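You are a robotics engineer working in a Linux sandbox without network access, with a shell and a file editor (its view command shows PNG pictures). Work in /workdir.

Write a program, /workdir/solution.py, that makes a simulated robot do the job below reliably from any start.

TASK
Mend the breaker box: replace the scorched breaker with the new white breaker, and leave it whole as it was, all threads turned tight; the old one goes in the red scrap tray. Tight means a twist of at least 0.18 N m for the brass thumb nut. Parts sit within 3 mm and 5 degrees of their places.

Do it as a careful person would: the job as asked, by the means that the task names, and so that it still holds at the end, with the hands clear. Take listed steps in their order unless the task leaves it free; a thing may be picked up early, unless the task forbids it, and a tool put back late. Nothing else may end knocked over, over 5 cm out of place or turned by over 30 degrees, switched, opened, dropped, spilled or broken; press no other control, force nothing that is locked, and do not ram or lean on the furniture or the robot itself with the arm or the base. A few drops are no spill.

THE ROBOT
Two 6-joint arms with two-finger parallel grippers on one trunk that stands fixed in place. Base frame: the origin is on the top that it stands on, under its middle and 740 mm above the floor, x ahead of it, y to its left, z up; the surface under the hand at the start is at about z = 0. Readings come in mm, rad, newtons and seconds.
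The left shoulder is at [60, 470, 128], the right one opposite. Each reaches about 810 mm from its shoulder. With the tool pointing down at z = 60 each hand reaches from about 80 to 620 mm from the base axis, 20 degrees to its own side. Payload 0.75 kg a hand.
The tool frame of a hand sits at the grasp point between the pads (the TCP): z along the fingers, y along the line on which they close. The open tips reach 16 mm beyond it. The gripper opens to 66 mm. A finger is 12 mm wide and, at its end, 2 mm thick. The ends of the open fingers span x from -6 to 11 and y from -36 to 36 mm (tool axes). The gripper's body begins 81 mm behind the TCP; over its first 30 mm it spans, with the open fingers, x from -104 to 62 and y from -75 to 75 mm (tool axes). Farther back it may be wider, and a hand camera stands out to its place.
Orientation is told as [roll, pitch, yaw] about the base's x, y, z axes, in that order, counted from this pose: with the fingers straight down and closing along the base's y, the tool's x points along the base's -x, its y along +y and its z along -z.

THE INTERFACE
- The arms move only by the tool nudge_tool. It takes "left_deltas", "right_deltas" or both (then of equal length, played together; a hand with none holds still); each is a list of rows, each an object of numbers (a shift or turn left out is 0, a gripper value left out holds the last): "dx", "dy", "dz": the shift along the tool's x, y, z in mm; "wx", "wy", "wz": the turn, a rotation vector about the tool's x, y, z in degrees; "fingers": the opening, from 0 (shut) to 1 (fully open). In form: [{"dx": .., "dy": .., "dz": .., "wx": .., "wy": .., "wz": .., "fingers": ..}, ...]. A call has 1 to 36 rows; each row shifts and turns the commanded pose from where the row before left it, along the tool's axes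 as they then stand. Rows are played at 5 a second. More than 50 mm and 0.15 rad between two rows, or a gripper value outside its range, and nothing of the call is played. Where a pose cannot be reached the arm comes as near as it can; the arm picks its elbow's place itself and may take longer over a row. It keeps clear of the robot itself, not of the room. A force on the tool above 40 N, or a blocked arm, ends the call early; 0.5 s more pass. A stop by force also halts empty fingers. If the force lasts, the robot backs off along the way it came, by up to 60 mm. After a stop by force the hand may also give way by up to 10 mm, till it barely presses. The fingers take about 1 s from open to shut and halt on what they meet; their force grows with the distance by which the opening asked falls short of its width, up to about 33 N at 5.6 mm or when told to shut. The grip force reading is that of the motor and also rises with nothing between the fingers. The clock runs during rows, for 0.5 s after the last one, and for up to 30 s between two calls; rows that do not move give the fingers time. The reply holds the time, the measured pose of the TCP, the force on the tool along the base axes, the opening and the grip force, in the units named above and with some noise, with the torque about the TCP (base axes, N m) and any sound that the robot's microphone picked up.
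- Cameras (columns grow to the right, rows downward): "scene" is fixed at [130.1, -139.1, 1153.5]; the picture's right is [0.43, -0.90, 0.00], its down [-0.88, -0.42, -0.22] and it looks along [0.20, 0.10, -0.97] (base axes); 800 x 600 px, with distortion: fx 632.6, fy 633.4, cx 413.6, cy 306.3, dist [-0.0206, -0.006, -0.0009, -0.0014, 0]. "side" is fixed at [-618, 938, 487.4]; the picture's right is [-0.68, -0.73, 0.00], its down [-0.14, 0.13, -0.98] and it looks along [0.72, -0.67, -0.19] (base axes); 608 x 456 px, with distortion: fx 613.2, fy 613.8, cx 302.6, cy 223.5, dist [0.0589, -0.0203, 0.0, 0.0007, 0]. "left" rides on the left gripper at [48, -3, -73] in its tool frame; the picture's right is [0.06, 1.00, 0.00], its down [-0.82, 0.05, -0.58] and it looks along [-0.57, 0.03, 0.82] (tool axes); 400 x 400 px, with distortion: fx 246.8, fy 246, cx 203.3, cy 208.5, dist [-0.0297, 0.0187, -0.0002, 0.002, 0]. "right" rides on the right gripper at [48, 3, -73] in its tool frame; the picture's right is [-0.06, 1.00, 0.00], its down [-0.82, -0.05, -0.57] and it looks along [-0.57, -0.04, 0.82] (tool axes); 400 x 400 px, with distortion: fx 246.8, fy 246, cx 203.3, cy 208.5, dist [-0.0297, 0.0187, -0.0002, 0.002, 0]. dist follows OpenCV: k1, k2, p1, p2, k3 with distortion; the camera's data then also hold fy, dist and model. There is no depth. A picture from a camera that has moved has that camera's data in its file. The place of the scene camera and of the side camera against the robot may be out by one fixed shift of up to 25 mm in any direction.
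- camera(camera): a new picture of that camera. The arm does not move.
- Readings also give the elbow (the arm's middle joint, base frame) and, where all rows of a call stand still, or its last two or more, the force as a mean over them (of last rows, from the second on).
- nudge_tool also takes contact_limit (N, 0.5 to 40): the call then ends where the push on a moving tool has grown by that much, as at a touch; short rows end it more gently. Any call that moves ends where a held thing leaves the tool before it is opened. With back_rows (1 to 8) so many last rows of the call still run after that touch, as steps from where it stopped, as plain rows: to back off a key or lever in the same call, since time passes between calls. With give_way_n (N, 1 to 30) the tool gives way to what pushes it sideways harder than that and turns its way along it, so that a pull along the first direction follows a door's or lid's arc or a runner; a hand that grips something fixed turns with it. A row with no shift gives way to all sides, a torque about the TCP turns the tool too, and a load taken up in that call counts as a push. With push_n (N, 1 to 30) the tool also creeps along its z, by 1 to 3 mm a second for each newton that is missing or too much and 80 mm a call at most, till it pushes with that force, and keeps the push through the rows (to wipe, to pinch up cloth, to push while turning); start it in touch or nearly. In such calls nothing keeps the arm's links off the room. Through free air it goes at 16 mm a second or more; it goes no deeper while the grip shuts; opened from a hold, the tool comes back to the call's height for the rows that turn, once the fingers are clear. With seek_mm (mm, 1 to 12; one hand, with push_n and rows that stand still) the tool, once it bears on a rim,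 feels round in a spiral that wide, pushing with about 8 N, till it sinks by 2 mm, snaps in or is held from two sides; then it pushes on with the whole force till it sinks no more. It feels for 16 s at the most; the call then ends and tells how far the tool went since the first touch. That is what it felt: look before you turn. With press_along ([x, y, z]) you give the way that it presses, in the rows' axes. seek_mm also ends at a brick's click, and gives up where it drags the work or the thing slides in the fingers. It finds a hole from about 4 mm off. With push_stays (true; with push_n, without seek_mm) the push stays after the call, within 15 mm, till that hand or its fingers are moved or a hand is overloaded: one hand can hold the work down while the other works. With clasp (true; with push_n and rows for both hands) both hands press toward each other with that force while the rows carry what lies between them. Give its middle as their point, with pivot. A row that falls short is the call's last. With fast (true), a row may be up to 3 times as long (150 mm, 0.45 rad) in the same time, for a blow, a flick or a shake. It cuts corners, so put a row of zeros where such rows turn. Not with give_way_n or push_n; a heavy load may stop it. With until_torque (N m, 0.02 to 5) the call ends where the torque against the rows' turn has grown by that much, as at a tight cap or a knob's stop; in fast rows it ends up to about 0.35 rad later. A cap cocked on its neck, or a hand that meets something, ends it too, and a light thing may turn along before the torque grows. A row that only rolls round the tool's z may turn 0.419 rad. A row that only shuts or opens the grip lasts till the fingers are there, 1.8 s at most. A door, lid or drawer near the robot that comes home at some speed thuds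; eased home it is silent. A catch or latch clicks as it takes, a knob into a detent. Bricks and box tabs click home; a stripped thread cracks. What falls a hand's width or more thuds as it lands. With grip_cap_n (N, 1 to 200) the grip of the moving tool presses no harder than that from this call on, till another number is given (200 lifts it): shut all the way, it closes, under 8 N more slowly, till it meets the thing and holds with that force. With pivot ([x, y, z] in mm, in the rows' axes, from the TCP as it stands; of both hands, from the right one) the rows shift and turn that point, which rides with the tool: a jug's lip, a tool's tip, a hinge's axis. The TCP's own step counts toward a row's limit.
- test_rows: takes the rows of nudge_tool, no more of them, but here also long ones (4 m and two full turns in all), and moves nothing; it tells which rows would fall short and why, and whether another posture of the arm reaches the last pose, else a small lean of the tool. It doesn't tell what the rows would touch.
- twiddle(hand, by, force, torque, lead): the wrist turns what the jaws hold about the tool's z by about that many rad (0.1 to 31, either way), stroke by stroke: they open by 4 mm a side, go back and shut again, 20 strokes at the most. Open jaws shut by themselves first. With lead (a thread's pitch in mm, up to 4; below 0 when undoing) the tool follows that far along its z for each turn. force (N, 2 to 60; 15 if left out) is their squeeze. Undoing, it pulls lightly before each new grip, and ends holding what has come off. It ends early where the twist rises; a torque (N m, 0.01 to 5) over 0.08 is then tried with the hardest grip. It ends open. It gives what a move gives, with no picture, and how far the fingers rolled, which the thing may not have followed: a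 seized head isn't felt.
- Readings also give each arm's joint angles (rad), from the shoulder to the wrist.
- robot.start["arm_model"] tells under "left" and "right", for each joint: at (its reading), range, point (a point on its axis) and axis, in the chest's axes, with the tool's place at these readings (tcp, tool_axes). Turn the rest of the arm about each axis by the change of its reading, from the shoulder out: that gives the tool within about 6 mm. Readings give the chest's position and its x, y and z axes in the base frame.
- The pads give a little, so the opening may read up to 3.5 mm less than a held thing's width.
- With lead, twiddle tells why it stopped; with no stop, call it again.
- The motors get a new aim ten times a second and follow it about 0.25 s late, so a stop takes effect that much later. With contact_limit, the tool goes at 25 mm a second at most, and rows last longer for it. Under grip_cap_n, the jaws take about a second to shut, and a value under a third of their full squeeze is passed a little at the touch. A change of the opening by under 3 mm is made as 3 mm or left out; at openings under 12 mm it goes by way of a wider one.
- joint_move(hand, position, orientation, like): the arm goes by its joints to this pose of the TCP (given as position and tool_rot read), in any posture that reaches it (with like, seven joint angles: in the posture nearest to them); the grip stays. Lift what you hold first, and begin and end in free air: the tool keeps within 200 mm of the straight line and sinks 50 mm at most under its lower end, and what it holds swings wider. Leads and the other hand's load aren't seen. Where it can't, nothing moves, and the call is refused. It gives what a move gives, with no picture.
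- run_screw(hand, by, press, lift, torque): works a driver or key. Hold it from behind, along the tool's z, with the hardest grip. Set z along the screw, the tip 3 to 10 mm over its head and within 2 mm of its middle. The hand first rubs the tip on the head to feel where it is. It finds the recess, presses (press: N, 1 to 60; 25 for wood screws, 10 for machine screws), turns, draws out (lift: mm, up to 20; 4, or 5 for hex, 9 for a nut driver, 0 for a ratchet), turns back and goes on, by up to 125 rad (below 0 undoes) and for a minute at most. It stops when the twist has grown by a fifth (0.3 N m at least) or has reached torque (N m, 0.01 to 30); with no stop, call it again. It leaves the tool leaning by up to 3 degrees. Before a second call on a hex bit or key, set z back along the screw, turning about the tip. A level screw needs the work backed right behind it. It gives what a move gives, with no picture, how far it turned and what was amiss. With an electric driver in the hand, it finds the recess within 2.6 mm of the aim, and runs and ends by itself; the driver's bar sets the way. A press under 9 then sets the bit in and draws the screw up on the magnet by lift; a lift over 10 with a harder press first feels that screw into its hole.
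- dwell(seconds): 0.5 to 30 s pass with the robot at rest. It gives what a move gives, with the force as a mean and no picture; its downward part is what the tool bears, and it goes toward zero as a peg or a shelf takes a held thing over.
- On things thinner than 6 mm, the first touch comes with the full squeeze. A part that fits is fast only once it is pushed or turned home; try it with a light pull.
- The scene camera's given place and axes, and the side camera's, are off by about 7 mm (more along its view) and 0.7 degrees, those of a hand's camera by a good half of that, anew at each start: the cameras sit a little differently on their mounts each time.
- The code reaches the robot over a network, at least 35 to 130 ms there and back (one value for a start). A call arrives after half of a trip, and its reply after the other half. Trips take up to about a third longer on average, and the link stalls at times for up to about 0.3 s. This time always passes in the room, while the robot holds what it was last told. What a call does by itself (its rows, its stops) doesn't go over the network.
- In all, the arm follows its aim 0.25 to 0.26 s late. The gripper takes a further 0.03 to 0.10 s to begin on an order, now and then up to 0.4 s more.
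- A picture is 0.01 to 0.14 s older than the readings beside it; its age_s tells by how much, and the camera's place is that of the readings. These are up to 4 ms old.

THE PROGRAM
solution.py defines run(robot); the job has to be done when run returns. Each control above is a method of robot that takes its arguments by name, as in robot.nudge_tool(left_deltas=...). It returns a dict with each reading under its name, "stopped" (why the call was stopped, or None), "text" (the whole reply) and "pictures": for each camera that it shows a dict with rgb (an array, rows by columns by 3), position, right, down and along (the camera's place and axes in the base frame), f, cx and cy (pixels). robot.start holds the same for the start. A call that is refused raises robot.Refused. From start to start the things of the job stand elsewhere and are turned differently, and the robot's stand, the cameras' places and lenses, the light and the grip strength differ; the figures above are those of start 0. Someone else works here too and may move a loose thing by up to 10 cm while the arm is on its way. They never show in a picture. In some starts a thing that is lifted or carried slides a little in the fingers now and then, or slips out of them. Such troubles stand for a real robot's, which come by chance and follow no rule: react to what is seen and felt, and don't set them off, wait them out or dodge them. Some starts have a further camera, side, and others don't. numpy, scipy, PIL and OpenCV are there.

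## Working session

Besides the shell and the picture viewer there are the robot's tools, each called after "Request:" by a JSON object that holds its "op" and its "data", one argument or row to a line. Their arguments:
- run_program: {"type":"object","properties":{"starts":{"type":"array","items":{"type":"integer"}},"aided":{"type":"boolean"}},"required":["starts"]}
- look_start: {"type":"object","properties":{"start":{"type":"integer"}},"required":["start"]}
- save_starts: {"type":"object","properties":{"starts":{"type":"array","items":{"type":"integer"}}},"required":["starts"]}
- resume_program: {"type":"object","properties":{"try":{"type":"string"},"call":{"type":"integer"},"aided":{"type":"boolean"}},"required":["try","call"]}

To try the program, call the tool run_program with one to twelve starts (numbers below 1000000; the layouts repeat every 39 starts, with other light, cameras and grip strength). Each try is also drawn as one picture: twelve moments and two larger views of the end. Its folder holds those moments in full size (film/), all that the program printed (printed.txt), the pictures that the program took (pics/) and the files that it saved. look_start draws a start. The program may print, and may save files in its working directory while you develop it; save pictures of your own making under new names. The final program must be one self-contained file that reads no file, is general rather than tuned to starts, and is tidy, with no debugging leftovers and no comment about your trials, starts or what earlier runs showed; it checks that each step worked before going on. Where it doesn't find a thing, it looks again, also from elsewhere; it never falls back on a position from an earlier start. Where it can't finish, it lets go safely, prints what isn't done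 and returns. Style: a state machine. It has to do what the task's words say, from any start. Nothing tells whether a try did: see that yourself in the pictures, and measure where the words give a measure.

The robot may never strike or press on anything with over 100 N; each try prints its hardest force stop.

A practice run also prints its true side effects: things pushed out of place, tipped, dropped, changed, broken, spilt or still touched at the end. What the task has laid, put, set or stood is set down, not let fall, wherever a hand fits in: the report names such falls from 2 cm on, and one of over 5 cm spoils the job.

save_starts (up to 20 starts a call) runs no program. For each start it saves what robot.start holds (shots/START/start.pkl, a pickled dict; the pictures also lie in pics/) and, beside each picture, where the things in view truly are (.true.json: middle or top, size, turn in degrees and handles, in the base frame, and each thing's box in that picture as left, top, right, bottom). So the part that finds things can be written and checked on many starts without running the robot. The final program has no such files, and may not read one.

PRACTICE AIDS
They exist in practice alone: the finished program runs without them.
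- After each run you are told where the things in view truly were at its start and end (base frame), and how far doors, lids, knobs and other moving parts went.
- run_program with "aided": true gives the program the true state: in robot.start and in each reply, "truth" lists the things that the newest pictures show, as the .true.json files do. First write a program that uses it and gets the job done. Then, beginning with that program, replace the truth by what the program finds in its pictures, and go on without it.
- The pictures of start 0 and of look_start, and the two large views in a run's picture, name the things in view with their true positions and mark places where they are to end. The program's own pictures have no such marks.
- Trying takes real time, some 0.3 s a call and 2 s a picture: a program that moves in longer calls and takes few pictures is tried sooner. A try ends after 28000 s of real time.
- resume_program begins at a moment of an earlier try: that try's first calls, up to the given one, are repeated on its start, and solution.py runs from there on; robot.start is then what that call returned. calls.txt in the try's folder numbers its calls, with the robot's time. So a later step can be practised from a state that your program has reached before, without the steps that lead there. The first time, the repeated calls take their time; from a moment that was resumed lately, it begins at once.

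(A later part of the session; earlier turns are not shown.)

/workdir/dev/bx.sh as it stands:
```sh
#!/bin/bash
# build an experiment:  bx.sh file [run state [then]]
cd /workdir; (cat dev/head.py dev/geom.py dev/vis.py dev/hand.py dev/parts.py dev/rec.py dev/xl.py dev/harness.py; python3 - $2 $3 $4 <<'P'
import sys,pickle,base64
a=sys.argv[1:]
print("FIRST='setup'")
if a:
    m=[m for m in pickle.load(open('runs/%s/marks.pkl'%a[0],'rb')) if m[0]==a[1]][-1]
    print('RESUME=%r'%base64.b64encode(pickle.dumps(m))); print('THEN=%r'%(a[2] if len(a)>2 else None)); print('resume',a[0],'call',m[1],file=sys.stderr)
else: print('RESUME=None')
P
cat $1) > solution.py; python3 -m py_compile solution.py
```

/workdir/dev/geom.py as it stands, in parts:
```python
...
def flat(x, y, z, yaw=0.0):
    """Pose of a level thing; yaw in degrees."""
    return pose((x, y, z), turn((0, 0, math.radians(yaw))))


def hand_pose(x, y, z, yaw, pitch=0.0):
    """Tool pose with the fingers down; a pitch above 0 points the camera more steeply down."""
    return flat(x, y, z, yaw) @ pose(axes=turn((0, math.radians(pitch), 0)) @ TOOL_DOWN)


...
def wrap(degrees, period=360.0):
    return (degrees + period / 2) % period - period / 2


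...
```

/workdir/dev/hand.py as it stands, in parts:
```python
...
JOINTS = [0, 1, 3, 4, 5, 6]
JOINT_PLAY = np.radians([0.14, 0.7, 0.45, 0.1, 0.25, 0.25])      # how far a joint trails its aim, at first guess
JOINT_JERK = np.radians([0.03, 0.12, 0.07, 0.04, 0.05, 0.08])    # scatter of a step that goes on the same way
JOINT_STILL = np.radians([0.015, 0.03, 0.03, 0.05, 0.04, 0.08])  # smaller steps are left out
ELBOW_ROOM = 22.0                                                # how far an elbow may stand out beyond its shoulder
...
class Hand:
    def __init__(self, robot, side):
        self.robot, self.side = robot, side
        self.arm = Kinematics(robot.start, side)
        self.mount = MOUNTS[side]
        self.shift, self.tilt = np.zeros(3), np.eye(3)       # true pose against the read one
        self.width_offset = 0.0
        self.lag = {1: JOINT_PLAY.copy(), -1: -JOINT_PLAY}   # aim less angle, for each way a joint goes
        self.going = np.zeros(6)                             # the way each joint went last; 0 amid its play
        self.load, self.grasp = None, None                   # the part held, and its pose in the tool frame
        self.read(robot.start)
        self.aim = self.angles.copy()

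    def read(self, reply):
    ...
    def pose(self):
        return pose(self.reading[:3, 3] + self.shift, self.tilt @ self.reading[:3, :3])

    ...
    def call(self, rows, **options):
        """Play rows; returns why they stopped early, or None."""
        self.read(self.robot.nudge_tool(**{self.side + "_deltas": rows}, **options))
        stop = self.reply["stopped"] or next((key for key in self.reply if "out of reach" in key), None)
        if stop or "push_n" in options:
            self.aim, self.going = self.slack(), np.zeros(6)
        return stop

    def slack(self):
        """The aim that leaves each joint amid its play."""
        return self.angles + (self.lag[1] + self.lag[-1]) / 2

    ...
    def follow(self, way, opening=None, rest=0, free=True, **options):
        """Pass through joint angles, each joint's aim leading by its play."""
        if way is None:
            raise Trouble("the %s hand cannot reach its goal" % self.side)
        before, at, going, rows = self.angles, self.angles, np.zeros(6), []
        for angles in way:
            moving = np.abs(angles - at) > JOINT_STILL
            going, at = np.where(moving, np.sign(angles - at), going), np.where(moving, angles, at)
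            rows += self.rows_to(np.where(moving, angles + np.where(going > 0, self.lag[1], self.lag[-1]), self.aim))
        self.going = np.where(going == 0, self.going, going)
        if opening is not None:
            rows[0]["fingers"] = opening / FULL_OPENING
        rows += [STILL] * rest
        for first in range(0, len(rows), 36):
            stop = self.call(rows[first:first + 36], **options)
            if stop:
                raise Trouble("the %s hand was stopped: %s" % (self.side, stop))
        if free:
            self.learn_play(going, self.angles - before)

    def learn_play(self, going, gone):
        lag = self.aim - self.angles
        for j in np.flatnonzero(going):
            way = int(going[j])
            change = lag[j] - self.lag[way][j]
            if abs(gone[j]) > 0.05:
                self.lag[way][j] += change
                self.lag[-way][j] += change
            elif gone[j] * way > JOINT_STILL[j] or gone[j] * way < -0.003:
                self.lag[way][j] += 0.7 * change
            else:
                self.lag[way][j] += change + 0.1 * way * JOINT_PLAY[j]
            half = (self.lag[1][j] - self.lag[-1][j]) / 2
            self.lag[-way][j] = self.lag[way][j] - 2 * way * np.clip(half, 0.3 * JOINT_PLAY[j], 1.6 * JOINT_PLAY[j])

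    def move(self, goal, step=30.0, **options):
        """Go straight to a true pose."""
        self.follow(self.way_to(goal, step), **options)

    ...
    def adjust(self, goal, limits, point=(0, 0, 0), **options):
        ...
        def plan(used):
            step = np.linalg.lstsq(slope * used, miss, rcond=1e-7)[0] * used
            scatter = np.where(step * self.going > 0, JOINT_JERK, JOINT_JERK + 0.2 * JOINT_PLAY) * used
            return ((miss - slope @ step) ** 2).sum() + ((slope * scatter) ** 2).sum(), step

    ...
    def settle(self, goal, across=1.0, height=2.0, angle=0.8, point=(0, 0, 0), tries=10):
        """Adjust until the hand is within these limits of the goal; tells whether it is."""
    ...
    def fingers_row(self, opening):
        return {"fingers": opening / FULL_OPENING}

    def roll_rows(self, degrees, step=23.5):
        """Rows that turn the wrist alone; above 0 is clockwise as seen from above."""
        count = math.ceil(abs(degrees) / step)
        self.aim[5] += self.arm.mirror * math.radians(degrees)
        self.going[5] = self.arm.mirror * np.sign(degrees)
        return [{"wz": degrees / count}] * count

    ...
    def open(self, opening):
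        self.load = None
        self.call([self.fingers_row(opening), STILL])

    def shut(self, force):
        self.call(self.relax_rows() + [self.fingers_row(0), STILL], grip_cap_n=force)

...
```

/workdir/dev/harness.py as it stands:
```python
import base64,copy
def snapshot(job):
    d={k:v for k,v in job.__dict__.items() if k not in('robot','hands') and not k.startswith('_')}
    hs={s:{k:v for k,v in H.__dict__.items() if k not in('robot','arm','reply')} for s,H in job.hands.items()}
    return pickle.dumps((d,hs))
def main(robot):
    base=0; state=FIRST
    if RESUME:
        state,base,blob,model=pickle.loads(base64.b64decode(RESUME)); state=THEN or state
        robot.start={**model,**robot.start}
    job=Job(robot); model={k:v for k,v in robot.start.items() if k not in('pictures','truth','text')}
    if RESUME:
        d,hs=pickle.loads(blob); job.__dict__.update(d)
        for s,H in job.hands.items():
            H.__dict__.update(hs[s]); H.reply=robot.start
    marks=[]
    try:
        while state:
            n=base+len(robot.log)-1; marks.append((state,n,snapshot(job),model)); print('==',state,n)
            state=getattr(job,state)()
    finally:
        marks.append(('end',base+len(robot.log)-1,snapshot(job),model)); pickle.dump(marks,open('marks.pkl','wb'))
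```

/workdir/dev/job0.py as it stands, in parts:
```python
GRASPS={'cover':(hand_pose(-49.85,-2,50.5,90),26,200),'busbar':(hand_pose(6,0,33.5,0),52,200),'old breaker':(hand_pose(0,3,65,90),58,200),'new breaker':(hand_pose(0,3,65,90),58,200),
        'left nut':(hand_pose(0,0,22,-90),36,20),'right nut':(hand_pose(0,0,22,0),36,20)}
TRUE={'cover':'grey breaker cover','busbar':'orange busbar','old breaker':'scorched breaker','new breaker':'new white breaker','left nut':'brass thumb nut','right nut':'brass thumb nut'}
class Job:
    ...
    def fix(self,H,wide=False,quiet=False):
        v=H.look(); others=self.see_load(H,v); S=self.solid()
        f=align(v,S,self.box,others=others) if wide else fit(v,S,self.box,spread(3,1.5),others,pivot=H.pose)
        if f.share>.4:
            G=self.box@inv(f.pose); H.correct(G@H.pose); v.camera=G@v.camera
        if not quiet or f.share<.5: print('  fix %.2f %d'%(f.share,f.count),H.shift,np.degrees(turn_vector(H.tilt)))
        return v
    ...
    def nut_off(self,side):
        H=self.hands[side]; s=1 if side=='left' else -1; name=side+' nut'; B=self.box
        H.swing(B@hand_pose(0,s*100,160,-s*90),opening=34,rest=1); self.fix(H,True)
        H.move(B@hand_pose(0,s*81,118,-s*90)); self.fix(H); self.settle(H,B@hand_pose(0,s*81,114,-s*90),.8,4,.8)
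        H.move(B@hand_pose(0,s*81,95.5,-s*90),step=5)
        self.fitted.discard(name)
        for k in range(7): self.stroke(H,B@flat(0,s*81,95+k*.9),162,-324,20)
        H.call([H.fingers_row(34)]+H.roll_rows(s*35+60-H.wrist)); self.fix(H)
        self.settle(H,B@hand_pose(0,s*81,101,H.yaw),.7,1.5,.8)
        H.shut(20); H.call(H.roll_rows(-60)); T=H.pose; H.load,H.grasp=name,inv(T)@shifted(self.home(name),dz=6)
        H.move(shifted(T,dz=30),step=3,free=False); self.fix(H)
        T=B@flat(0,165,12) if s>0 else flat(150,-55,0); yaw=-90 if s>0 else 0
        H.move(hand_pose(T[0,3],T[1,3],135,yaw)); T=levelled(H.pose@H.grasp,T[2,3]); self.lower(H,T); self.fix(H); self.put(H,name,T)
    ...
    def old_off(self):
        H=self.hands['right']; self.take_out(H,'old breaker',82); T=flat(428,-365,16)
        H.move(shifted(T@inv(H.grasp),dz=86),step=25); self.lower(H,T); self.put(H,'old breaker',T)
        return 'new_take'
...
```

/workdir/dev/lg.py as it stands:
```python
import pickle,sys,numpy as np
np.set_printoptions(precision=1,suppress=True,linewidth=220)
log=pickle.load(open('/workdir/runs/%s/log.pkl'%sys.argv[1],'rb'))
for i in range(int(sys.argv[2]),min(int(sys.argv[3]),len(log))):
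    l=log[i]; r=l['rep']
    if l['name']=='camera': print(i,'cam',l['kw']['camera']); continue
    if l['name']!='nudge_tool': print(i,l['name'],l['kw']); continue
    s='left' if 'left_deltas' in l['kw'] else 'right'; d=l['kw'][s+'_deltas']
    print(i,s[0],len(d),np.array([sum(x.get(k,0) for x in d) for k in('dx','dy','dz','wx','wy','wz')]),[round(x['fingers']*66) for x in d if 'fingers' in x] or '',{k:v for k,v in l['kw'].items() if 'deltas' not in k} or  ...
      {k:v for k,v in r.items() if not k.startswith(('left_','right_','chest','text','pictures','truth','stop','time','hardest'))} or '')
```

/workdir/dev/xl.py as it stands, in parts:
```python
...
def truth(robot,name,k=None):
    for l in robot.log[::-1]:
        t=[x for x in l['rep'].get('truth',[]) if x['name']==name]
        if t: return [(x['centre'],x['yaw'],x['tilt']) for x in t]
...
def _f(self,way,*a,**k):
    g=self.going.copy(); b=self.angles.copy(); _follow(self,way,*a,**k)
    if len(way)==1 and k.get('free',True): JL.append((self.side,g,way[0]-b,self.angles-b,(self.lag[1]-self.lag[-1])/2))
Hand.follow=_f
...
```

View /workdir/tmp/a.png

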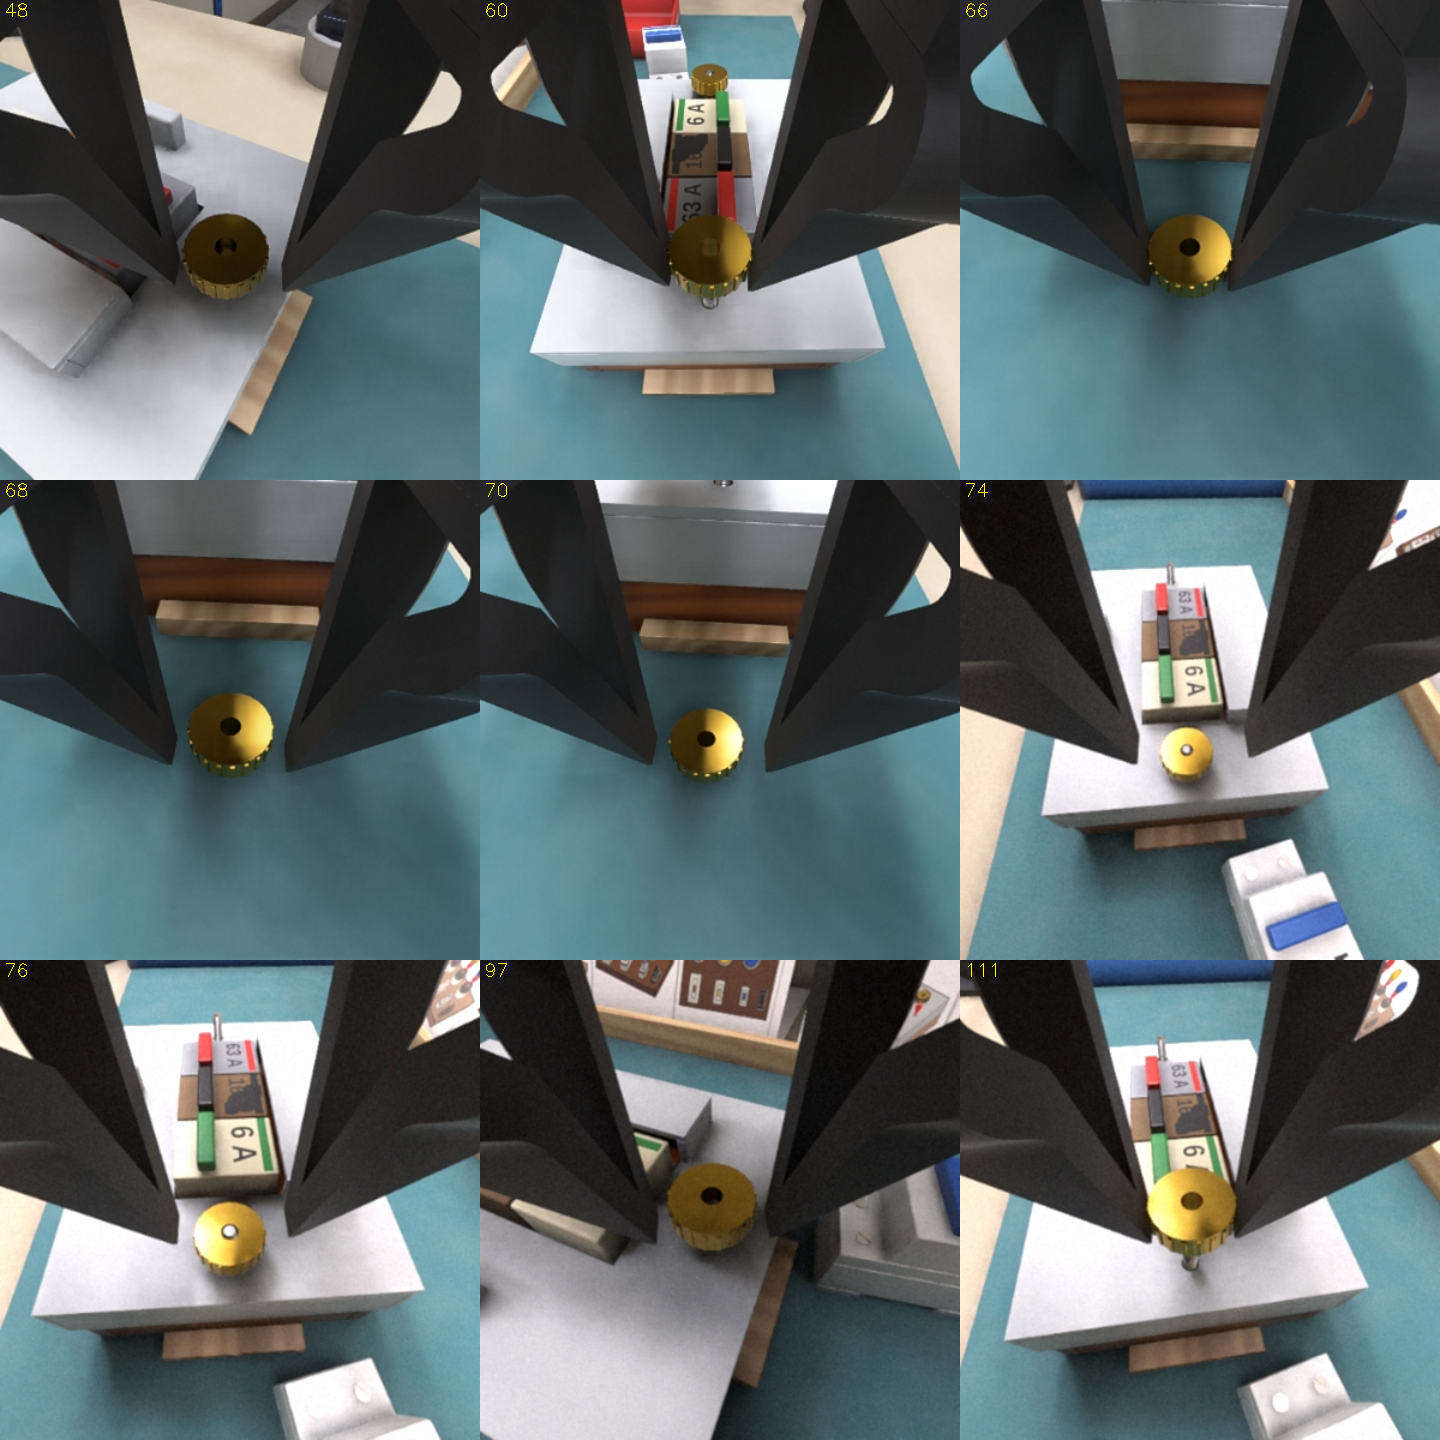

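View /workdir/runs/012_start2/film.png

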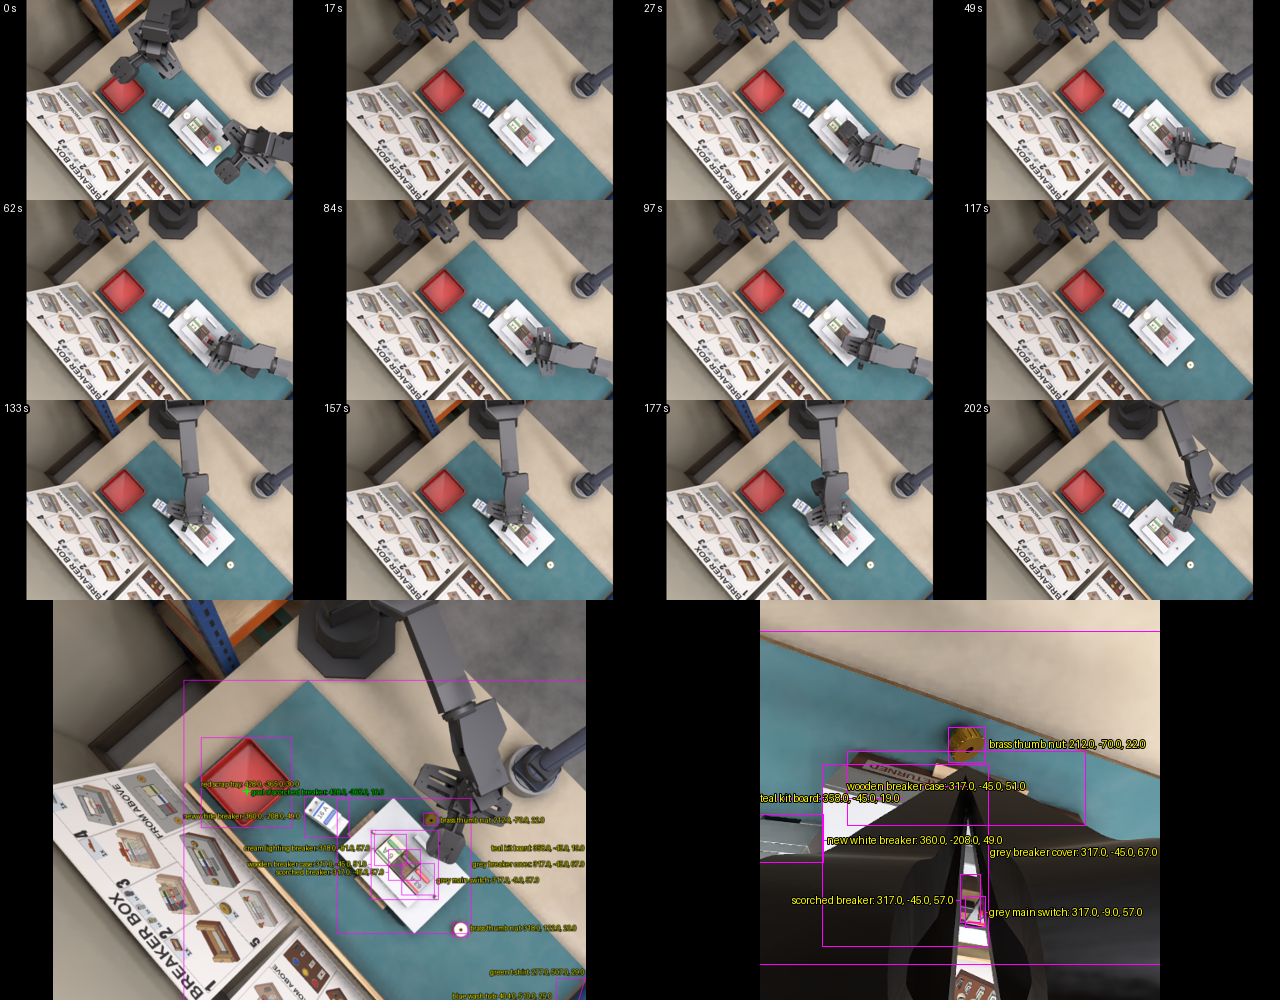

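```bash
cd /workdir; ls runs/012_start2/film; tail -5 runs/012_start2/calls.txt | cut -c1-400; python3 - <<'E'
import pickle
log=pickle.load(open('runs/012_start2/log.pkl','rb'))
print(log[112]['rep']['text'])
print(log[112]['rep'].keys())
for t in log[112]['rep'].get('truth',[]): print(t)
E
```

```text
00_0s.png
01_17s.png
02_27s.png
03_49s.png
04_62s.png
05_84s.png
06_97s.png
07_117s.png
08_133s.png
09_157s.png
10_177s.png
11_202s.png
108 194.0 s nudge_tool
109 195.2 s nudge_tool
110 198.0 s nudge_tool
111 198.0 s camera
112 201.7 s nudge_tool
time_s: 201.7
left_position: [305.5, 448.4, 296.9]
left_tool_rot: [-0.033, 0.059, 0.05]
left_contact_force: [0.3, -0.4, -0.4]
left_wrist_torque: [-0.02, 0.01, 0.04]
left_grip_width: 35.7
left_grip_force: 0.0
left_joint angles: [0.056, -0.312, 0.0, 1.667, 0.042, 1.843, 0.119]
left_elbow: [24.9, 472.1, 432.0]
right_position: [190.2, -73.4, 133.2]
right_tool_rot: [0.014, -0.002, 0.418]
right_contact_force: [-0.1, 0.3, 0.1]
right_wrist_torque: [-0.07, -0.03, 0.0]
right_grip_width: 0.0
right_grip_force: 16.1
right_joint angles: [1.25, 0.223, 0.0, 1.599, 0.009, 1.309, 0.829]
right_elbow: [99.1, -352.1, 406.9]
right joints allow a turn about the tool's z of: [2.094, -3.84]
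chest position: [0.1, 0.0, 127.9]
chest axes: [[1.0, 0.0, 0.0], [0.0, 1.0, 0.0], [0.0, 0.0, 1.0]]
stopped in row 13 (right hand): the held thing left the tool; the commanded pose is now the measured one
dict_keys(['stopped', 'text', 'time_s', 'left_position', 'left_tool_rot', 'left_contact_force', 'left_wrist_torque', 'left_grip_width', 'left_grip_force', 'left_joint angles', 'left_elbow', 'right_position', 'right_tool_rot', 'right_contact_force', 'right_wrist_torque', 'right_grip_width', 'right_grip_force', 'right_joint angles', 'right_elbow', "right joints allow a turn about the tool's z of", 'chest position', 'chest axes', 'stopped in row 13 (right hand)', 'truth', 'pictures'])
{'name': 'grey breaker cover', 'centre': [317.0, -45.0, 67.0], 'size': [204.0, 144.0, 48.0], 'yaw': -90.0, 'tilt': 0, 'foot_top_z': [43.0, 91.0]}
{'name': 'grey main switch', 'centre': [317.0, -9.0, 57.0], 'size': [35.0, 80.0, 73.0], 'yaw': -90.0, 'tilt': 0, 'foot_top_z': [20.0, 93.0]}
{'name': 'new white breaker', 'centre': [360.0, -208.0, 49.0], 'size': [35.0, 80.0, 73.0], 'yaw': -169.0, 'tilt': 0, 'foot_top_z': [12.0, 85.0]}
{'name': 'cream lighting breaker', 'centre': [318.0, -81.0, 57.0], 'size': [35.0, 80.0, 73.0], 'yaw': -90.0, 'tilt': 0, 'foot_top_z': [20.0, 93.0]}
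{'name': 'orange busbar', 'centre': [349.0, -44.0, 70.0], 'size': [106.0, 13.0, 28.0], 'yaw': -90.0, 'tilt': 0, 'foot_top_z': [56.0, 84.0]}
{'name': 'brass thumb nut', 'centre': [318.0, 122.0, 20.0], 'size': [26.0, 25.0, 16.0], 'yaw': 78.0, 'tilt': 0, 'foot_top_z': [12.0, 28.0]}
{'name': 'brass thumb nut', 'centre': [212.0, -70.0, 22.0], 'size': [26.0, 25.0, 16.0], 'yaw': -11.0, 'tilt': 43, 'foot_top_z': [5.0, 39.0]}
{'name': 'scorched breaker', 'centre': [317.0, -45.0, 57.0], 'size': [35.0, 80.0, 73.0], 'yaw': -90.0, 'tilt': 0, 'foot_top_z': [20.0, 93.0]}
{'name': 'red scrap tray inside', 'top': [428.0, -365.0, 16.0], 'size': [120.0, 120.0], 'yaw': -90.0}
{'name': 'wooden breaker case', 'centre': [317.0, -45.0, 51.0], 'size': [200.0, 140.0, 78.0], 'yaw': -90.0, 'tilt': 0, 'foot_top_z': [12.0, 90.0]}
{'name': 'teal kit board', 'centre': [358.0, -45.0, 19.0], 'size': [800.0, 330.0, 38.0], 'yaw': -90.0, 'tilt': 0, 'foot_top_z': [0.0, 38.0]}
{'name': 'green t-shirt', 'centre': [277.0, 507.0, 29.0], 'corners': [[187.0, 427.0, 16.0], [288.0, 396.0, 20.0], [382.0, 613.0, 8.0], [254.0, 631.0, 21.0]], 'top_z': 88.0, 'own_corners': [[191.0, 506.0, 6.0], [275.0, 474.0, 18.0], [254.0, 606.0, 5.0], [261.0, 433.0, 5.0]], 'lies_open': 0.19, 'neck': [343.0, 594.0, 7.0]}
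{'name': 'blue wash tub', 'centre': [404.0, 510.0, 25.0], 'size': [290.0, 450.0, 50.0], 'yaw': -90.0, 'tilt': 0, 'foot_top_z': [0.0, 50.0]}
{'name': 'grey t-shirt', 'centre': [497.0, 507.0, 29.0], 'corners': [[407.0, 427.0, 16.0], [508.0, 396.0, 20.0], [602.0, 613.0, 8.0], [474.0, 632.0, 21.0]], 'top_z': 88.0, 'own_corners': [[411.0, 506.0, 6.0], [495.0, 474.0, 18.0], [474.0, 606.0, 5.0], [481.0, 433.0, 5.0]], 'lies_open': 0.19, 'neck': [563.0, 594.0, 7.0]}
{'name': 'red scrap tray', 'centre': [428.0, -365.0, 30.0], 'size': [130.0, 130.0, 35.0], 'yaw': -90.0, 'tilt': 0, 'foot_top_z': [12.0, 47.0]}
```

```bash
cd /workdir; python3 - <<'E'
import pickle,numpy as np
np.set_printoptions(precision=2,suppress=True,linewidth=220,formatter={'float':lambda x:'%5.2f'%x if abs(x)>.005 else '    .'})
J=pickle.load(open('runs/012_start2/joints.pkl','rb'))
for s,g,want,got,play in J: print(s[0],''.join('+.-'[1-int(x)] for x in g),np.degrees(want),np.degrees(got),np.degrees(play))
E
```

```text
l -+++-- [    .     .  0.73  0.84 -0.87  0.35] [ 0.03  0.04  0.73  0.77 -1.09  0.64] [ 0.05  0.70  0.56  0.05  0.17  0.08]
l +++--- [ 0.10     . -0.33     .  0.53     .] [-0.02     . -1.06  0.10  1.06 -0.37] [ 0.22  0.59  0.39  0.16  0.07  0.07]
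l ++--+- [ 0.18     .  0.72 -0.24 -0.52  0.55] [ 0.20  0.04  0.66 -0.16 -0.51  0.60] [ 0.22  0.59  0.41  0.16  0.08  0.07]
l .....- [    .     .     .  0.26  0.27     .] [    .  0.02 -0.04  0.09  0.31 -0.40] [ 0.22  0.59  0.41  0.16  0.07  0.07]
l .....- [    .     .     .     .  0.42     .] [ 0.03 -0.05  0.08  0.05 -0.07 -0.62] [ 0.22  0.59  0.41  0.16  0.33  0.07]
l ....+- [    .     .     . -0.12  0.39  0.66] [    .     .  0.05 -0.09  0.56  0.40] [ 0.22  0.59  0.41  0.16  0.27  0.17]
l .....- [    .     . -0.25     .     .     .] [    .     . -0.04     .  0.05 -0.11] [ 0.22  0.59  0.49  0.16  0.27  0.17]
l ..-..- [    .     . -0.24     .     .     .] [    . -0.05 -0.42  0.03     .  0.08] [ 0.22  0.59  0.43  0.16  0.27  0.17]
l ..-..- [    .     .     . -0.09  0.24     .] [-0.04  0.07 -0.12 -0.10  0.57 -0.02] [ 0.22  0.59  0.43  0.16  0.16  0.17]
l ..--+- [    .     .     .  0.11 -0.18     .] [ 0.02 -0.08  0.01  0.22 -0.54 -0.12] [ 0.22  0.59  0.43  0.12  0.08  0.17]
l ..-+-- [    .     .  0.30 -0.17     .  0.20] [-0.01  0.06  0.46 -0.10  0.09  0.26] [ 0.22  0.59  0.37  0.14  0.08  0.15]
l ..+--+ [    .     .     . -0.04 -0.30     .] [-0.02 -0.05  0.31 -0.12 -0.16  0.04] [ 0.22  0.59  0.37  0.14  0.13  0.15]
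l ..+--+ [    .     . -0.43  0.13     . -0.19] [ 0.04  0.03 -0.48  0.21 -0.05 -0.02] [ 0.22  0.59  0.35  0.11  0.13  0.25]
l ..-+-- [    .     .     . -0.18  0.12     .] [-0.01     . -0.02 -0.30  0.13 -0.24] [ 0.22  0.59  0.35  0.07  0.12  0.25]
l +++--- [-0.24  0.69  0.32 -0.24 -0.74  0.41] [-0.16  0.44  0.51 -0.06 -1.04  0.21] [ 0.16  0.68  0.29  0.16  0.07  0.15]
r ++++-- [    .     .  0.87  0.42 -1.30 -0.22] [-0.02  0.25  0.39  0.35 -1.03 -0.32] [ 0.15  0.70  0.69  0.16  0.34  0.32]
r ++++-- [    .     .  0.25  0.12     .     .] [ 0.14 -0.01  0.41 -0.07 -0.31  0.03] [ 0.15  0.70  0.63  0.16  0.34  0.32]
r -+++-+ [    .     . -0.87 -0.24  0.83  0.11] [ 0.02  0.01 -1.04 -0.11  1.10  0.50] [ 0.15  0.70  0.53  0.11  0.25  0.19]
r .....+ [    .     .     . -0.08  0.37     .] [-0.01 -0.02  0.02  0.01  0.11  0.22] [ 0.15  0.70  0.53  0.16  0.34  0.19]
r .....+ [    .     .     . -0.16     .  0.08] [-0.02 -0.04  0.06  0.05 -0.19  0.36] [ 0.15  0.70  0.53  0.16  0.34  0.09]
r ...-.+ [    .     .     . -0.17     . -0.30] [-0.02 -0.03  0.03 -0.48  0.26  0.14] [ 0.15  0.70  0.53  0.05  0.34  0.32]
r ...-.- [    .     .     .  0.36 -0.27 -0.49] [ 0.02  0.05 -0.09  0.23 -0.48 -0.53] [ 0.15  0.70  0.53  0.10  0.26  0.31]
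r ...+-- [    .     .     .  0.09  0.33     .] [    . -0.01  0.01  0.08  0.60     .] [ 0.15  0.70  0.53  0.10  0.17  0.31]
r ...++- [    .     .     .     . -0.28     .] [ 0.01 -0.05  0.05  0.17 -0.07 -0.10] [ 0.15  0.70  0.53  0.10  0.24  0.31]
r ...+-- [    .     .     . -0.18 -0.27  0.20] [ 0.01     .  0.01 -0.14 -0.72  0.37] [ 0.15  0.70  0.53  0.12  0.08  0.25]
r ...--+ [    .     .     . -0.07  0.43 -0.13] [-0.06 -0.02  0.04  0.10  0.03 -0.55] [ 0.15  0.70  0.53  0.16  0.29  0.11]
r ...-+- [    .     .     . -0.05  0.35  0.32] [ 0.03  0.01  0.01 -0.07  0.68  0.43] [ 0.15  0.70  0.53  0.16  0.18  0.07]
r ...-++ [    .     .     . -0.04 -0.35     .] [-0.04 -0.01     .     .  0.02 -0.04] [ 0.15  0.70  0.53  0.16  0.37  0.07]
r ...--+ [    .     .     .     . -0.36     .] [    .  0.05 -0.07 -0.08 -0.44 -0.11] [ 0.15  0.70  0.53  0.16  0.34  0.07]
```

```bash
cd /workdir; python3 - <<'E'
import re
s=open('dev/hand.py').read()
s=s.replace('''JOINT_PLAY = np.radians([0.14, 0.7, 0.45, 0.1, 0.25, 0.25])      # how far a joint trails its aim, at first guess
JOINT_JERK = np.radians([0.03, 0.12, 0.07, 0.04, 0.05, 0.08])    # scatter of a step that goes on the same way
''','''JOINT_PLAY = np.radians([0.16, 0.65, 0.45, 0.12, 0.22, 0.2])     # how far a joint trails its aim, at first guess
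JOINT_JERK = np.radians([0.05, 0.14, 0.12, 0.07, 0.12, 0.14])    # scatter of a step that goes on the same way
''')
s=s.replace('''        self.lag = {1: JOINT_PLAY.copy(), -1: -JOINT_PLAY}   # aim less angle, for each way a joint goes
''','''        self.sag, self.play = np.zeros(6), JOINT_PLAY.copy()  # aim less angle is the sag plus or less the play
        self.lag_doubt = np.array([np.diag([play, 0.3 * play]) ** 2 for play in JOINT_PLAY])
''')
s=s.replace("return self.angles + (self.lag[1] + self.lag[-1]) / 2","return self.angles + self.sag")
s=s.replace("angles + np.where(going > 0, self.lag[1], self.lag[-1])","angles + self.sag + going * self.play")
a=s.index("    def learn_play"); b=s.index("    def move(")
s=s[:a]+'''    def learn_play(self, going, gone):
        """A Kalman step on the sag and the play of each joint that was told to go."""
        self.lag_doubt[:, 0, 0] += ((0.1 + 2.5 * np.abs(gone).max()) * JOINT_PLAY) ** 2
        self.lag_doubt[:, 1, 1] += (0.04 * JOINT_PLAY) ** 2
        for j in np.flatnonzero(going):
            way, doubt = going[j], self.lag_doubt[j]
            surprise = self.aim[j] - self.angles[j] - self.sag[j] - way * self.play[j]
            if -0.003 < gone[j] * way < JOINT_STILL[j]:
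                surprise = way * max(way * surprise + JOINT_JERK[j], 0.0)
            linked = doubt @ (1, way)
            gain = linked / (linked @ (1, way) + JOINT_JERK[j] ** 2)
            self.sag[j] += gain[0] * surprise
            self.play[j] = np.clip(self.play[j] + gain[1] * surprise, 0.4 * JOINT_PLAY[j], 1.8 * JOINT_PLAY[j])
            doubt -= np.outer(gain, linked)

'''+s[b:]
s=s.replace("JOINT_JERK + 0.2 * JOINT_PLAY) * used","JOINT_JERK + 0.15 * JOINT_PLAY) * used")
open('dev/hand.py','w').write(s)
s=open('dev/xl.py').read()
s=s.replace("(self.lag[1]-self.lag[-1])/2","self.play.copy()")
open('dev/xl.py','w').write(s)
s=open('dev/job0.py').read()
s=s.replace("'left nut':(hand_pose(0,0,22,-90),36,20),'right nut':(hand_pose(0,0,22,0),36,20)}","'left nut':(hand_pose(0,0,20.5,-90)@pose((-2.5,0,0)),36,200),'right nut':(hand_pose(0,0,20.5,0)@pose((-2.5,0,0)),36,200)}")
s=s.replace('''        H.call([H.fingers_row(34)]+H.roll_rows(s*35+60-H.wrist)); self.fix(H)
        self.settle(H,B@hand_pose(0,s*81,101,H.yaw),.7,1.5,.8)
        H.shut(20); H.call(H.roll_rows(-60)); T=H.pose;''','''        H.call([H.fingers_row(34)]+H.roll_rows(wrap(H.yaw+s*90))); self.fix(H)
        self.settle(H,B@hand_pose(0,s*81,99.5,H.yaw)@pose((-2.5,0,0)),1,1.5,1.2)
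        T=H.pose; H.shut(200);''')
s=s.replace("if f.share>.4:\n            G=","if f.share>.4 and f.count>100:\n            G=")
open('dev/job0.py','w').write(s)
E
dev/bx.sh dev/job0.py 012_start2 right_off
```

```text
resume 012_start2 call 72
```

```bash
cd /workdir; sed -i 's/H.roll_rows(wrap(H.yaw+s\*90))/H.roll_rows((H.yaw+s*90)%360)/' dev/job0.py; dev/bx.sh dev/job0.py 012_start2 right_off
```

```text
resume 012_start2 call 72
```

Request:
{"op": "resume_program", "data": {
  "try": "012_start2",
  "call": 72,
  "aided": true
}}

```text
start 2: the program crashed; ended at 199 s after 38 calls; force stops 0; side effects: none; picture: runs/013_start2/film.png
truly, at the start (base frame, mm): grey breaker cover middle [318.0, -45.0, 67.0], turned -90.0 degrees; grey main switch middle [318.0, -9.0, 57.0], turned -90.0 degrees; new white breaker middle [360.0, -208.0, 49.0], turned -170.0 degrees; cream lighting breaker middle [318.0, -81.0, 57.0], turned -90.0 degrees; orange busbar middle [349.0, -45.0, 70.0], turned -90.0 degrees; brass thumb nut middle [318.0, 36.0, 81.0], turned -90.0 degrees; brass thumb nut middle [318.0, -126.0, 81.0], turned -90.0 degrees; scorched breaker middle [318.0, -45.0, 57.0], turned -90.0 degrees; red scrap tray inside top [428.0, -365.0, 16.0], turned -90.0 degrees; wooden breaker case middle [318.0, -45.0, 51.0], turned -90.0 degrees; teal kit board middle [358.0, -45.0, 19.0], turned -90.0 degrees; red scrap tray middle [428.0, -365.0, 30.0], turned -90.0 degrees; fuse board leaflet middle [636.0, 120.0, 133.0], turned -90.0 degrees; breaker box leaflet middle [636.0, -320.0, 133.0], turned -90.0 degrees
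truly, at the end (base frame, mm): grey breaker cover middle [318.0, -44.0, 67.0], turned -90.0 degrees; grey main switch middle [317.0, -8.0, 57.0], turned -90.0 degrees; new white breaker middle [360.0, -208.0, 49.0], turned -169.0 degrees; cream lighting breaker middle [318.0, -80.0, 57.0], turned -90.0 degrees; orange busbar middle [349.0, -44.0, 70.0], turned -90.0 degrees; brass thumb nut middle [318.0, 123.0, 20.0], turned 78.0 degrees; brass thumb nut middle [235.0, -127.0, 20.0], turned 63.0 degrees; scorched breaker middle [318.0, -44.0, 57.0], turned -90.0 degrees; red scrap tray inside top [428.0, -365.0, 16.0], turned -90.0 degrees; wooden breaker case middle [318.0, -44.0, 51.0], turned -90.0 degrees; teal kit board middle [358.0, -45.0, 19.0], turned -90.0 degrees; green t-shirt middle [277.0, 507.0, 29.0], its own corners (two of the hem, then the upper outer ends) [[191.0, 506.0, 6.0], [275.0, 474.0, 18.0], [254.0, 606.0, 5.0], [261.0, 433.0, 5.0]], the middle of its top edge [343.0, 594.0, 7.0], 19% lying open; blue wash tub middle [404.0, 510.0, 25.0], turned -90.0 degrees; red scrap tray middle [428.0, -365.0, 30.0], turned -90.0 degrees
== right_off 72
  fix 0.79 776 [ 2.2 -1.5 -1.4] [-1.5 -1.3 -2.2]
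  fix 0.84 739 [ 1.8 -1.8 -1.6] [-1.4 -1.3 -2.2]
  settle True 1 [ 0.8 -0.   1.3  0.4 -0.4  0.1]
  fix 0.84 665 [ 1.8 -2.2 -1.2] [-1.3 -1.3 -2.1]
  settle True 7 [ 0.4  0.6  1.   0.3 -0.1  0. ]
  load 0.77 36 [-1.   0.4  1.8  0.1 -3.1  0.1] [0.3 0.2 0.4] [1.1 1.  1.5]
  fix 0.75 567 [ 1.7 -1.9 -1.2] [-1.4 -1.4 -2.3]
Traceback (most recent call last):
  File "solution.py", line 735, in run
    try: main(robot)
         ~~~~^^^^^^^
  File "solution.py", line 756, in main
    state=getattr(job,state)()
  File "solution.py", line 838, in right_off
    self.nut_off('right'); return 'cover_off'
    ~~~~~~~~~~~~^^^^^^^^^
  File "solution.py", line 834, in nut_off
    H.move(hand_pose(T[0,3],T[1,3],135,yaw)); T=levelled(H.pose@H.grasp,T[2,3]); self.lower(H,T); self.fix(H); self.put(H,name,T)
    ~~~~~~^^^^^^^^^^^^^^^^^^^^^^^^^^^^^^^^^^
  File "solution.py", line 537, in move
    self.follow(self.way_to(goal, step), **options)
    ~~~~~~~~~~~^^^^^^^^^^^^^^^^^^^^^^^^^^^^^^^^^^^^
  File "solution.py", line 730, in _f
    g=self.going.copy(); b=self.angles.copy(); _follow(self,way,*a,**k)
                                               ~~~~~~~^^^^^^^^^^^^^^^^^
  File "solution.py", line 516, in follow
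    raise Trouble("the %s hand was stopped: %s" % (self.side, stop))
<run_path>.Trouble: the right hand was stopped: stopped in row 13 (right hand): the held thing left the tool; the commanded pose is now the measured one
```

```bash
cd /workdir; python3 - <<'E'
import pickle
log=pickle.load(open('runs/013_start2/log.pkl','rb'))
for t in log[-1]['rep'].get('truth',[]):
    if 'nut' in t['name']: print(t)
E
python3 dev/lg.py 013_start2 22 39 | cut -c1-200; tail -3 runs/013_start2/calls.txt
```

```text
{'name': 'brass thumb nut', 'centre': [318.0, 123.0, 20.0], 'size': [26.0, 25.0, 16.0], 'yaw': 78.0, 'tilt': 0, 'foot_top_z': [12.0, 28.0]}
{'name': 'brass thumb nut', 'centre': [235.0, -127.0, 20.0], 'size': [26.0, 25.0, 16.0], 'yaw': 63.0, 'tilt': 180, 'foot_top_z': [12.0, 28.0]}
22 r 1 [ 1.9  0.7 -0.  -0.2  0.5 -0.3]   -> [316.2, -124.7, 100.6] [  -1.1    1.1 -109. ] F [-0.6, -0.3, -1.1] tz -0.05 w 34.2 171.0  {"right joints allow a turn about the tool's z of": [0.175, -5.76]
23 r 16 [  -0.6   -0.1   -1.4   -0.    -0.1 -323.5] [0] {'grip_cap_n': 20} -> [315.8, -124.4, 101.1] [  -1.6    0.2 -145.8] F [2.3, 3.4, -0.1] tz -0.04 w 25.1 175.2  {"right joints allow a turn about 
24 r 15 [  0.    0.    0.    0.    0.  323.9] [34]  -> [316.3, -123.9, 101.5] [  -1.     1.3 -108.4] F [0.5, 0.9, -2.4] tz -0.03 w 34.2 179.0  {"right joints allow a turn about the tool's z of": [0.17
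25 r 16 [   0.8   -0.2   -0.9   -0.1    0.2 -324.5] [0] {'grip_cap_n': 20} -> [316.4, -123.3, 102.0] [  -1.6    0.6 -144.8] F [1.3, 1.3, 0.1] tz -0.03 w 25.1 183.3  {"right joints allow a turn about t
26 r 7 [  0.    0.    0.    0.    0.  123.1] [34]  -> [316.2, -123.4, 102.2] [ 0.3 -1.7 92.7] F [1.5, 1.5, -0.1] tz 0.01 w 34.2 185.7  {"right joints allow a turn about the tool's z of": [3.665, -2.26
27 cam right
28 r 1 [-2.5 -0.4 -0.   0.1 -0.7  0.1]   -> [316.8, -122.2, 102.5] [ 0.1 -2.1 92.5] F [0.9, 1.6, -1.4] tz 0.01 w 34.2 186.7  {"right joints allow a turn about the tool's z of": [3.665, -2.269]}
29 r 1 [ 0.3  0.7  7.1 -0.7  0.6 -0.3]   -> [317.1, -120.5, 102.5] [ 0.1 -2.5 92.4] F [0.1, -1.1, 3.7] tz -0.01 w 34.2 187.5  {"right joints allow a turn about the tool's z of": [3.665, -2.269]}
30 r 1 [ 1.7  1.4  1.7 -0.5  0.6 -0.1]   -> [315.3, -122.5, 98.2] [ 0.9 -1.6 92.6] F [-4.6, -5.6, -0.2] tz -0.02 w 34.2 188.3  {"right joints allow a turn about the tool's z of": [3.665, -2.269]}
31 r 1 [-3.  -2.3 -5.3  0.3 -0.4 -0. ]   -> [315.0, -122.1, 99.7] [ 1.1 -1.6 92.6] F [-4.7, -5.6, -0.7] tz 0.06 w 34.2 189.0  {"right joints allow a turn about the tool's z of": [3.665, -2.269]}
32 r 1 [-0.1 -1.4 -1.   0.4  0.1 -0.1]   -> [316.4, -120.2, 102.7] [ 0.8 -1.9 92.9] F [-5.1, -8.1, -1.4] tz -0.06 w 34.2 189.8  {"right joints allow a turn about the tool's z of": [3.665, -2.269]}
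33 r 1 [ 1.8  0.9  2.9 -0.5  0.8  0.4]   -> [317.4, -121.7, 100.8] [ 0.7 -1.3 92.5] F [-4.6, -6.0, -1.2] tz 0.01 w 34.2 190.6  {"right joints allow a turn about the tool's z of": [3.665, -2.269]}
34 r 1 [-0.8  1.2 -0.  -0.3 -0.2 -0.3]   -> [315.8, -121.9, 99.7] [ 1.3 -1.1 92.7] F [-6.1, -7.8, -1.4] tz -0.04 w 34.2 191.3  {"right joints allow a turn about the tool's z of": [3.665, -2.269]}
35 r 3 [ 0.5  0.6 -3.6  0.4 -0.2  0. ] [0] {'grip_cap_n': 200} -> [316.0, -122.0, 100.0] [ 1.3 -1.  92.7] F [-1.2, -1.8, 0.0] tz 0.01 w 23.9 193.1  {"right joints allow a turn about the tool's z of": 
36 r 10 [ -2.5  -0.  -38.4   0.6  -0.8   0. ]   -> [316.2, -121.4, 130.8] [ 1.3 -1.2 92.8] F [0.7, -0.2, -4.8] tz 0.01 w 23.9 195.7  {"right joints allow a turn about the tool's z of": [3.665, -2.269]
37 cam right
38 r 17 [ 47.1 158.8  12.2  -0.    0.8  90.3]   -> [196.5, -70.9, 138.0] [ 2.3  0.1 29.6] F [-0.6, -0.5, 0.6] tz 0.03 w 0.0 199.5 stopped in row 13 (right hand): the held thing left the tool; the comm
108 195.7 s nudge_tool
109 195.8 s camera
110 199.5 s nudge_tool
```

View /workdir/runs/013_start2/film.png

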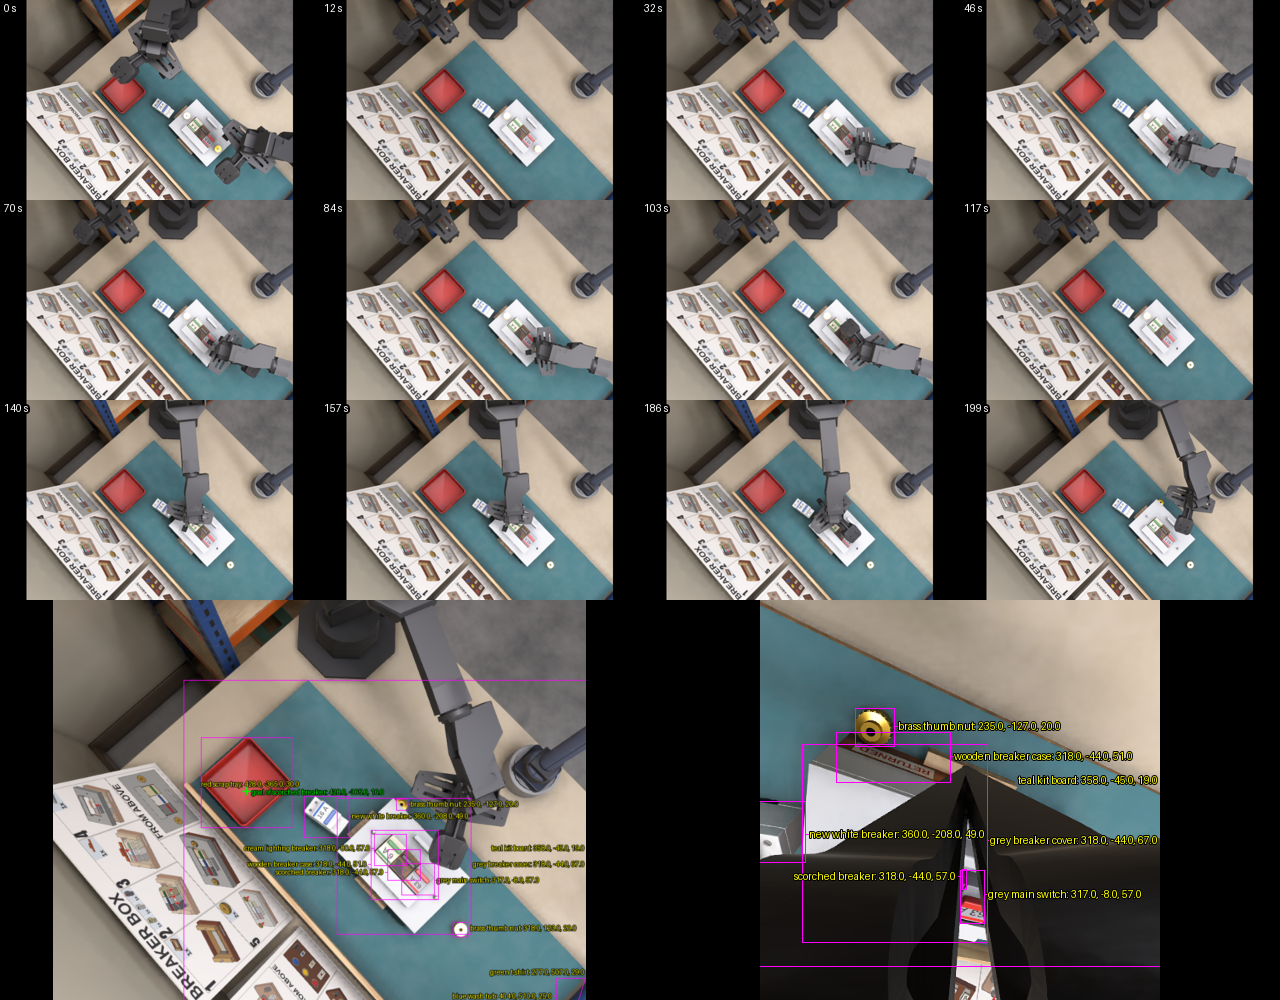

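```bash
cd /workdir; python3 - <<'E'
s=open('dev/harness.py').read()
s=s.replace("    finally:\n","    except Exception as e:\n        import traceback; print('EXC',[(f.name,f.lineno) for f in traceback.extract_tb(e.__traceback__)][1:],repr(e))\n    finally:\n")
open('dev/harness.py','w').write(s)
s=open('dev/job0.py').read()
s=s.replace("T=flat(428,-365,16)","t=truth(self.robot,'red scrap tray')[0]; T=flat(t[0][0],t[0][1],16)")
open('dev/job0.py','w').write(s)
E
dev/bx.sh dev/job0.py
```

```text
(no output)
```

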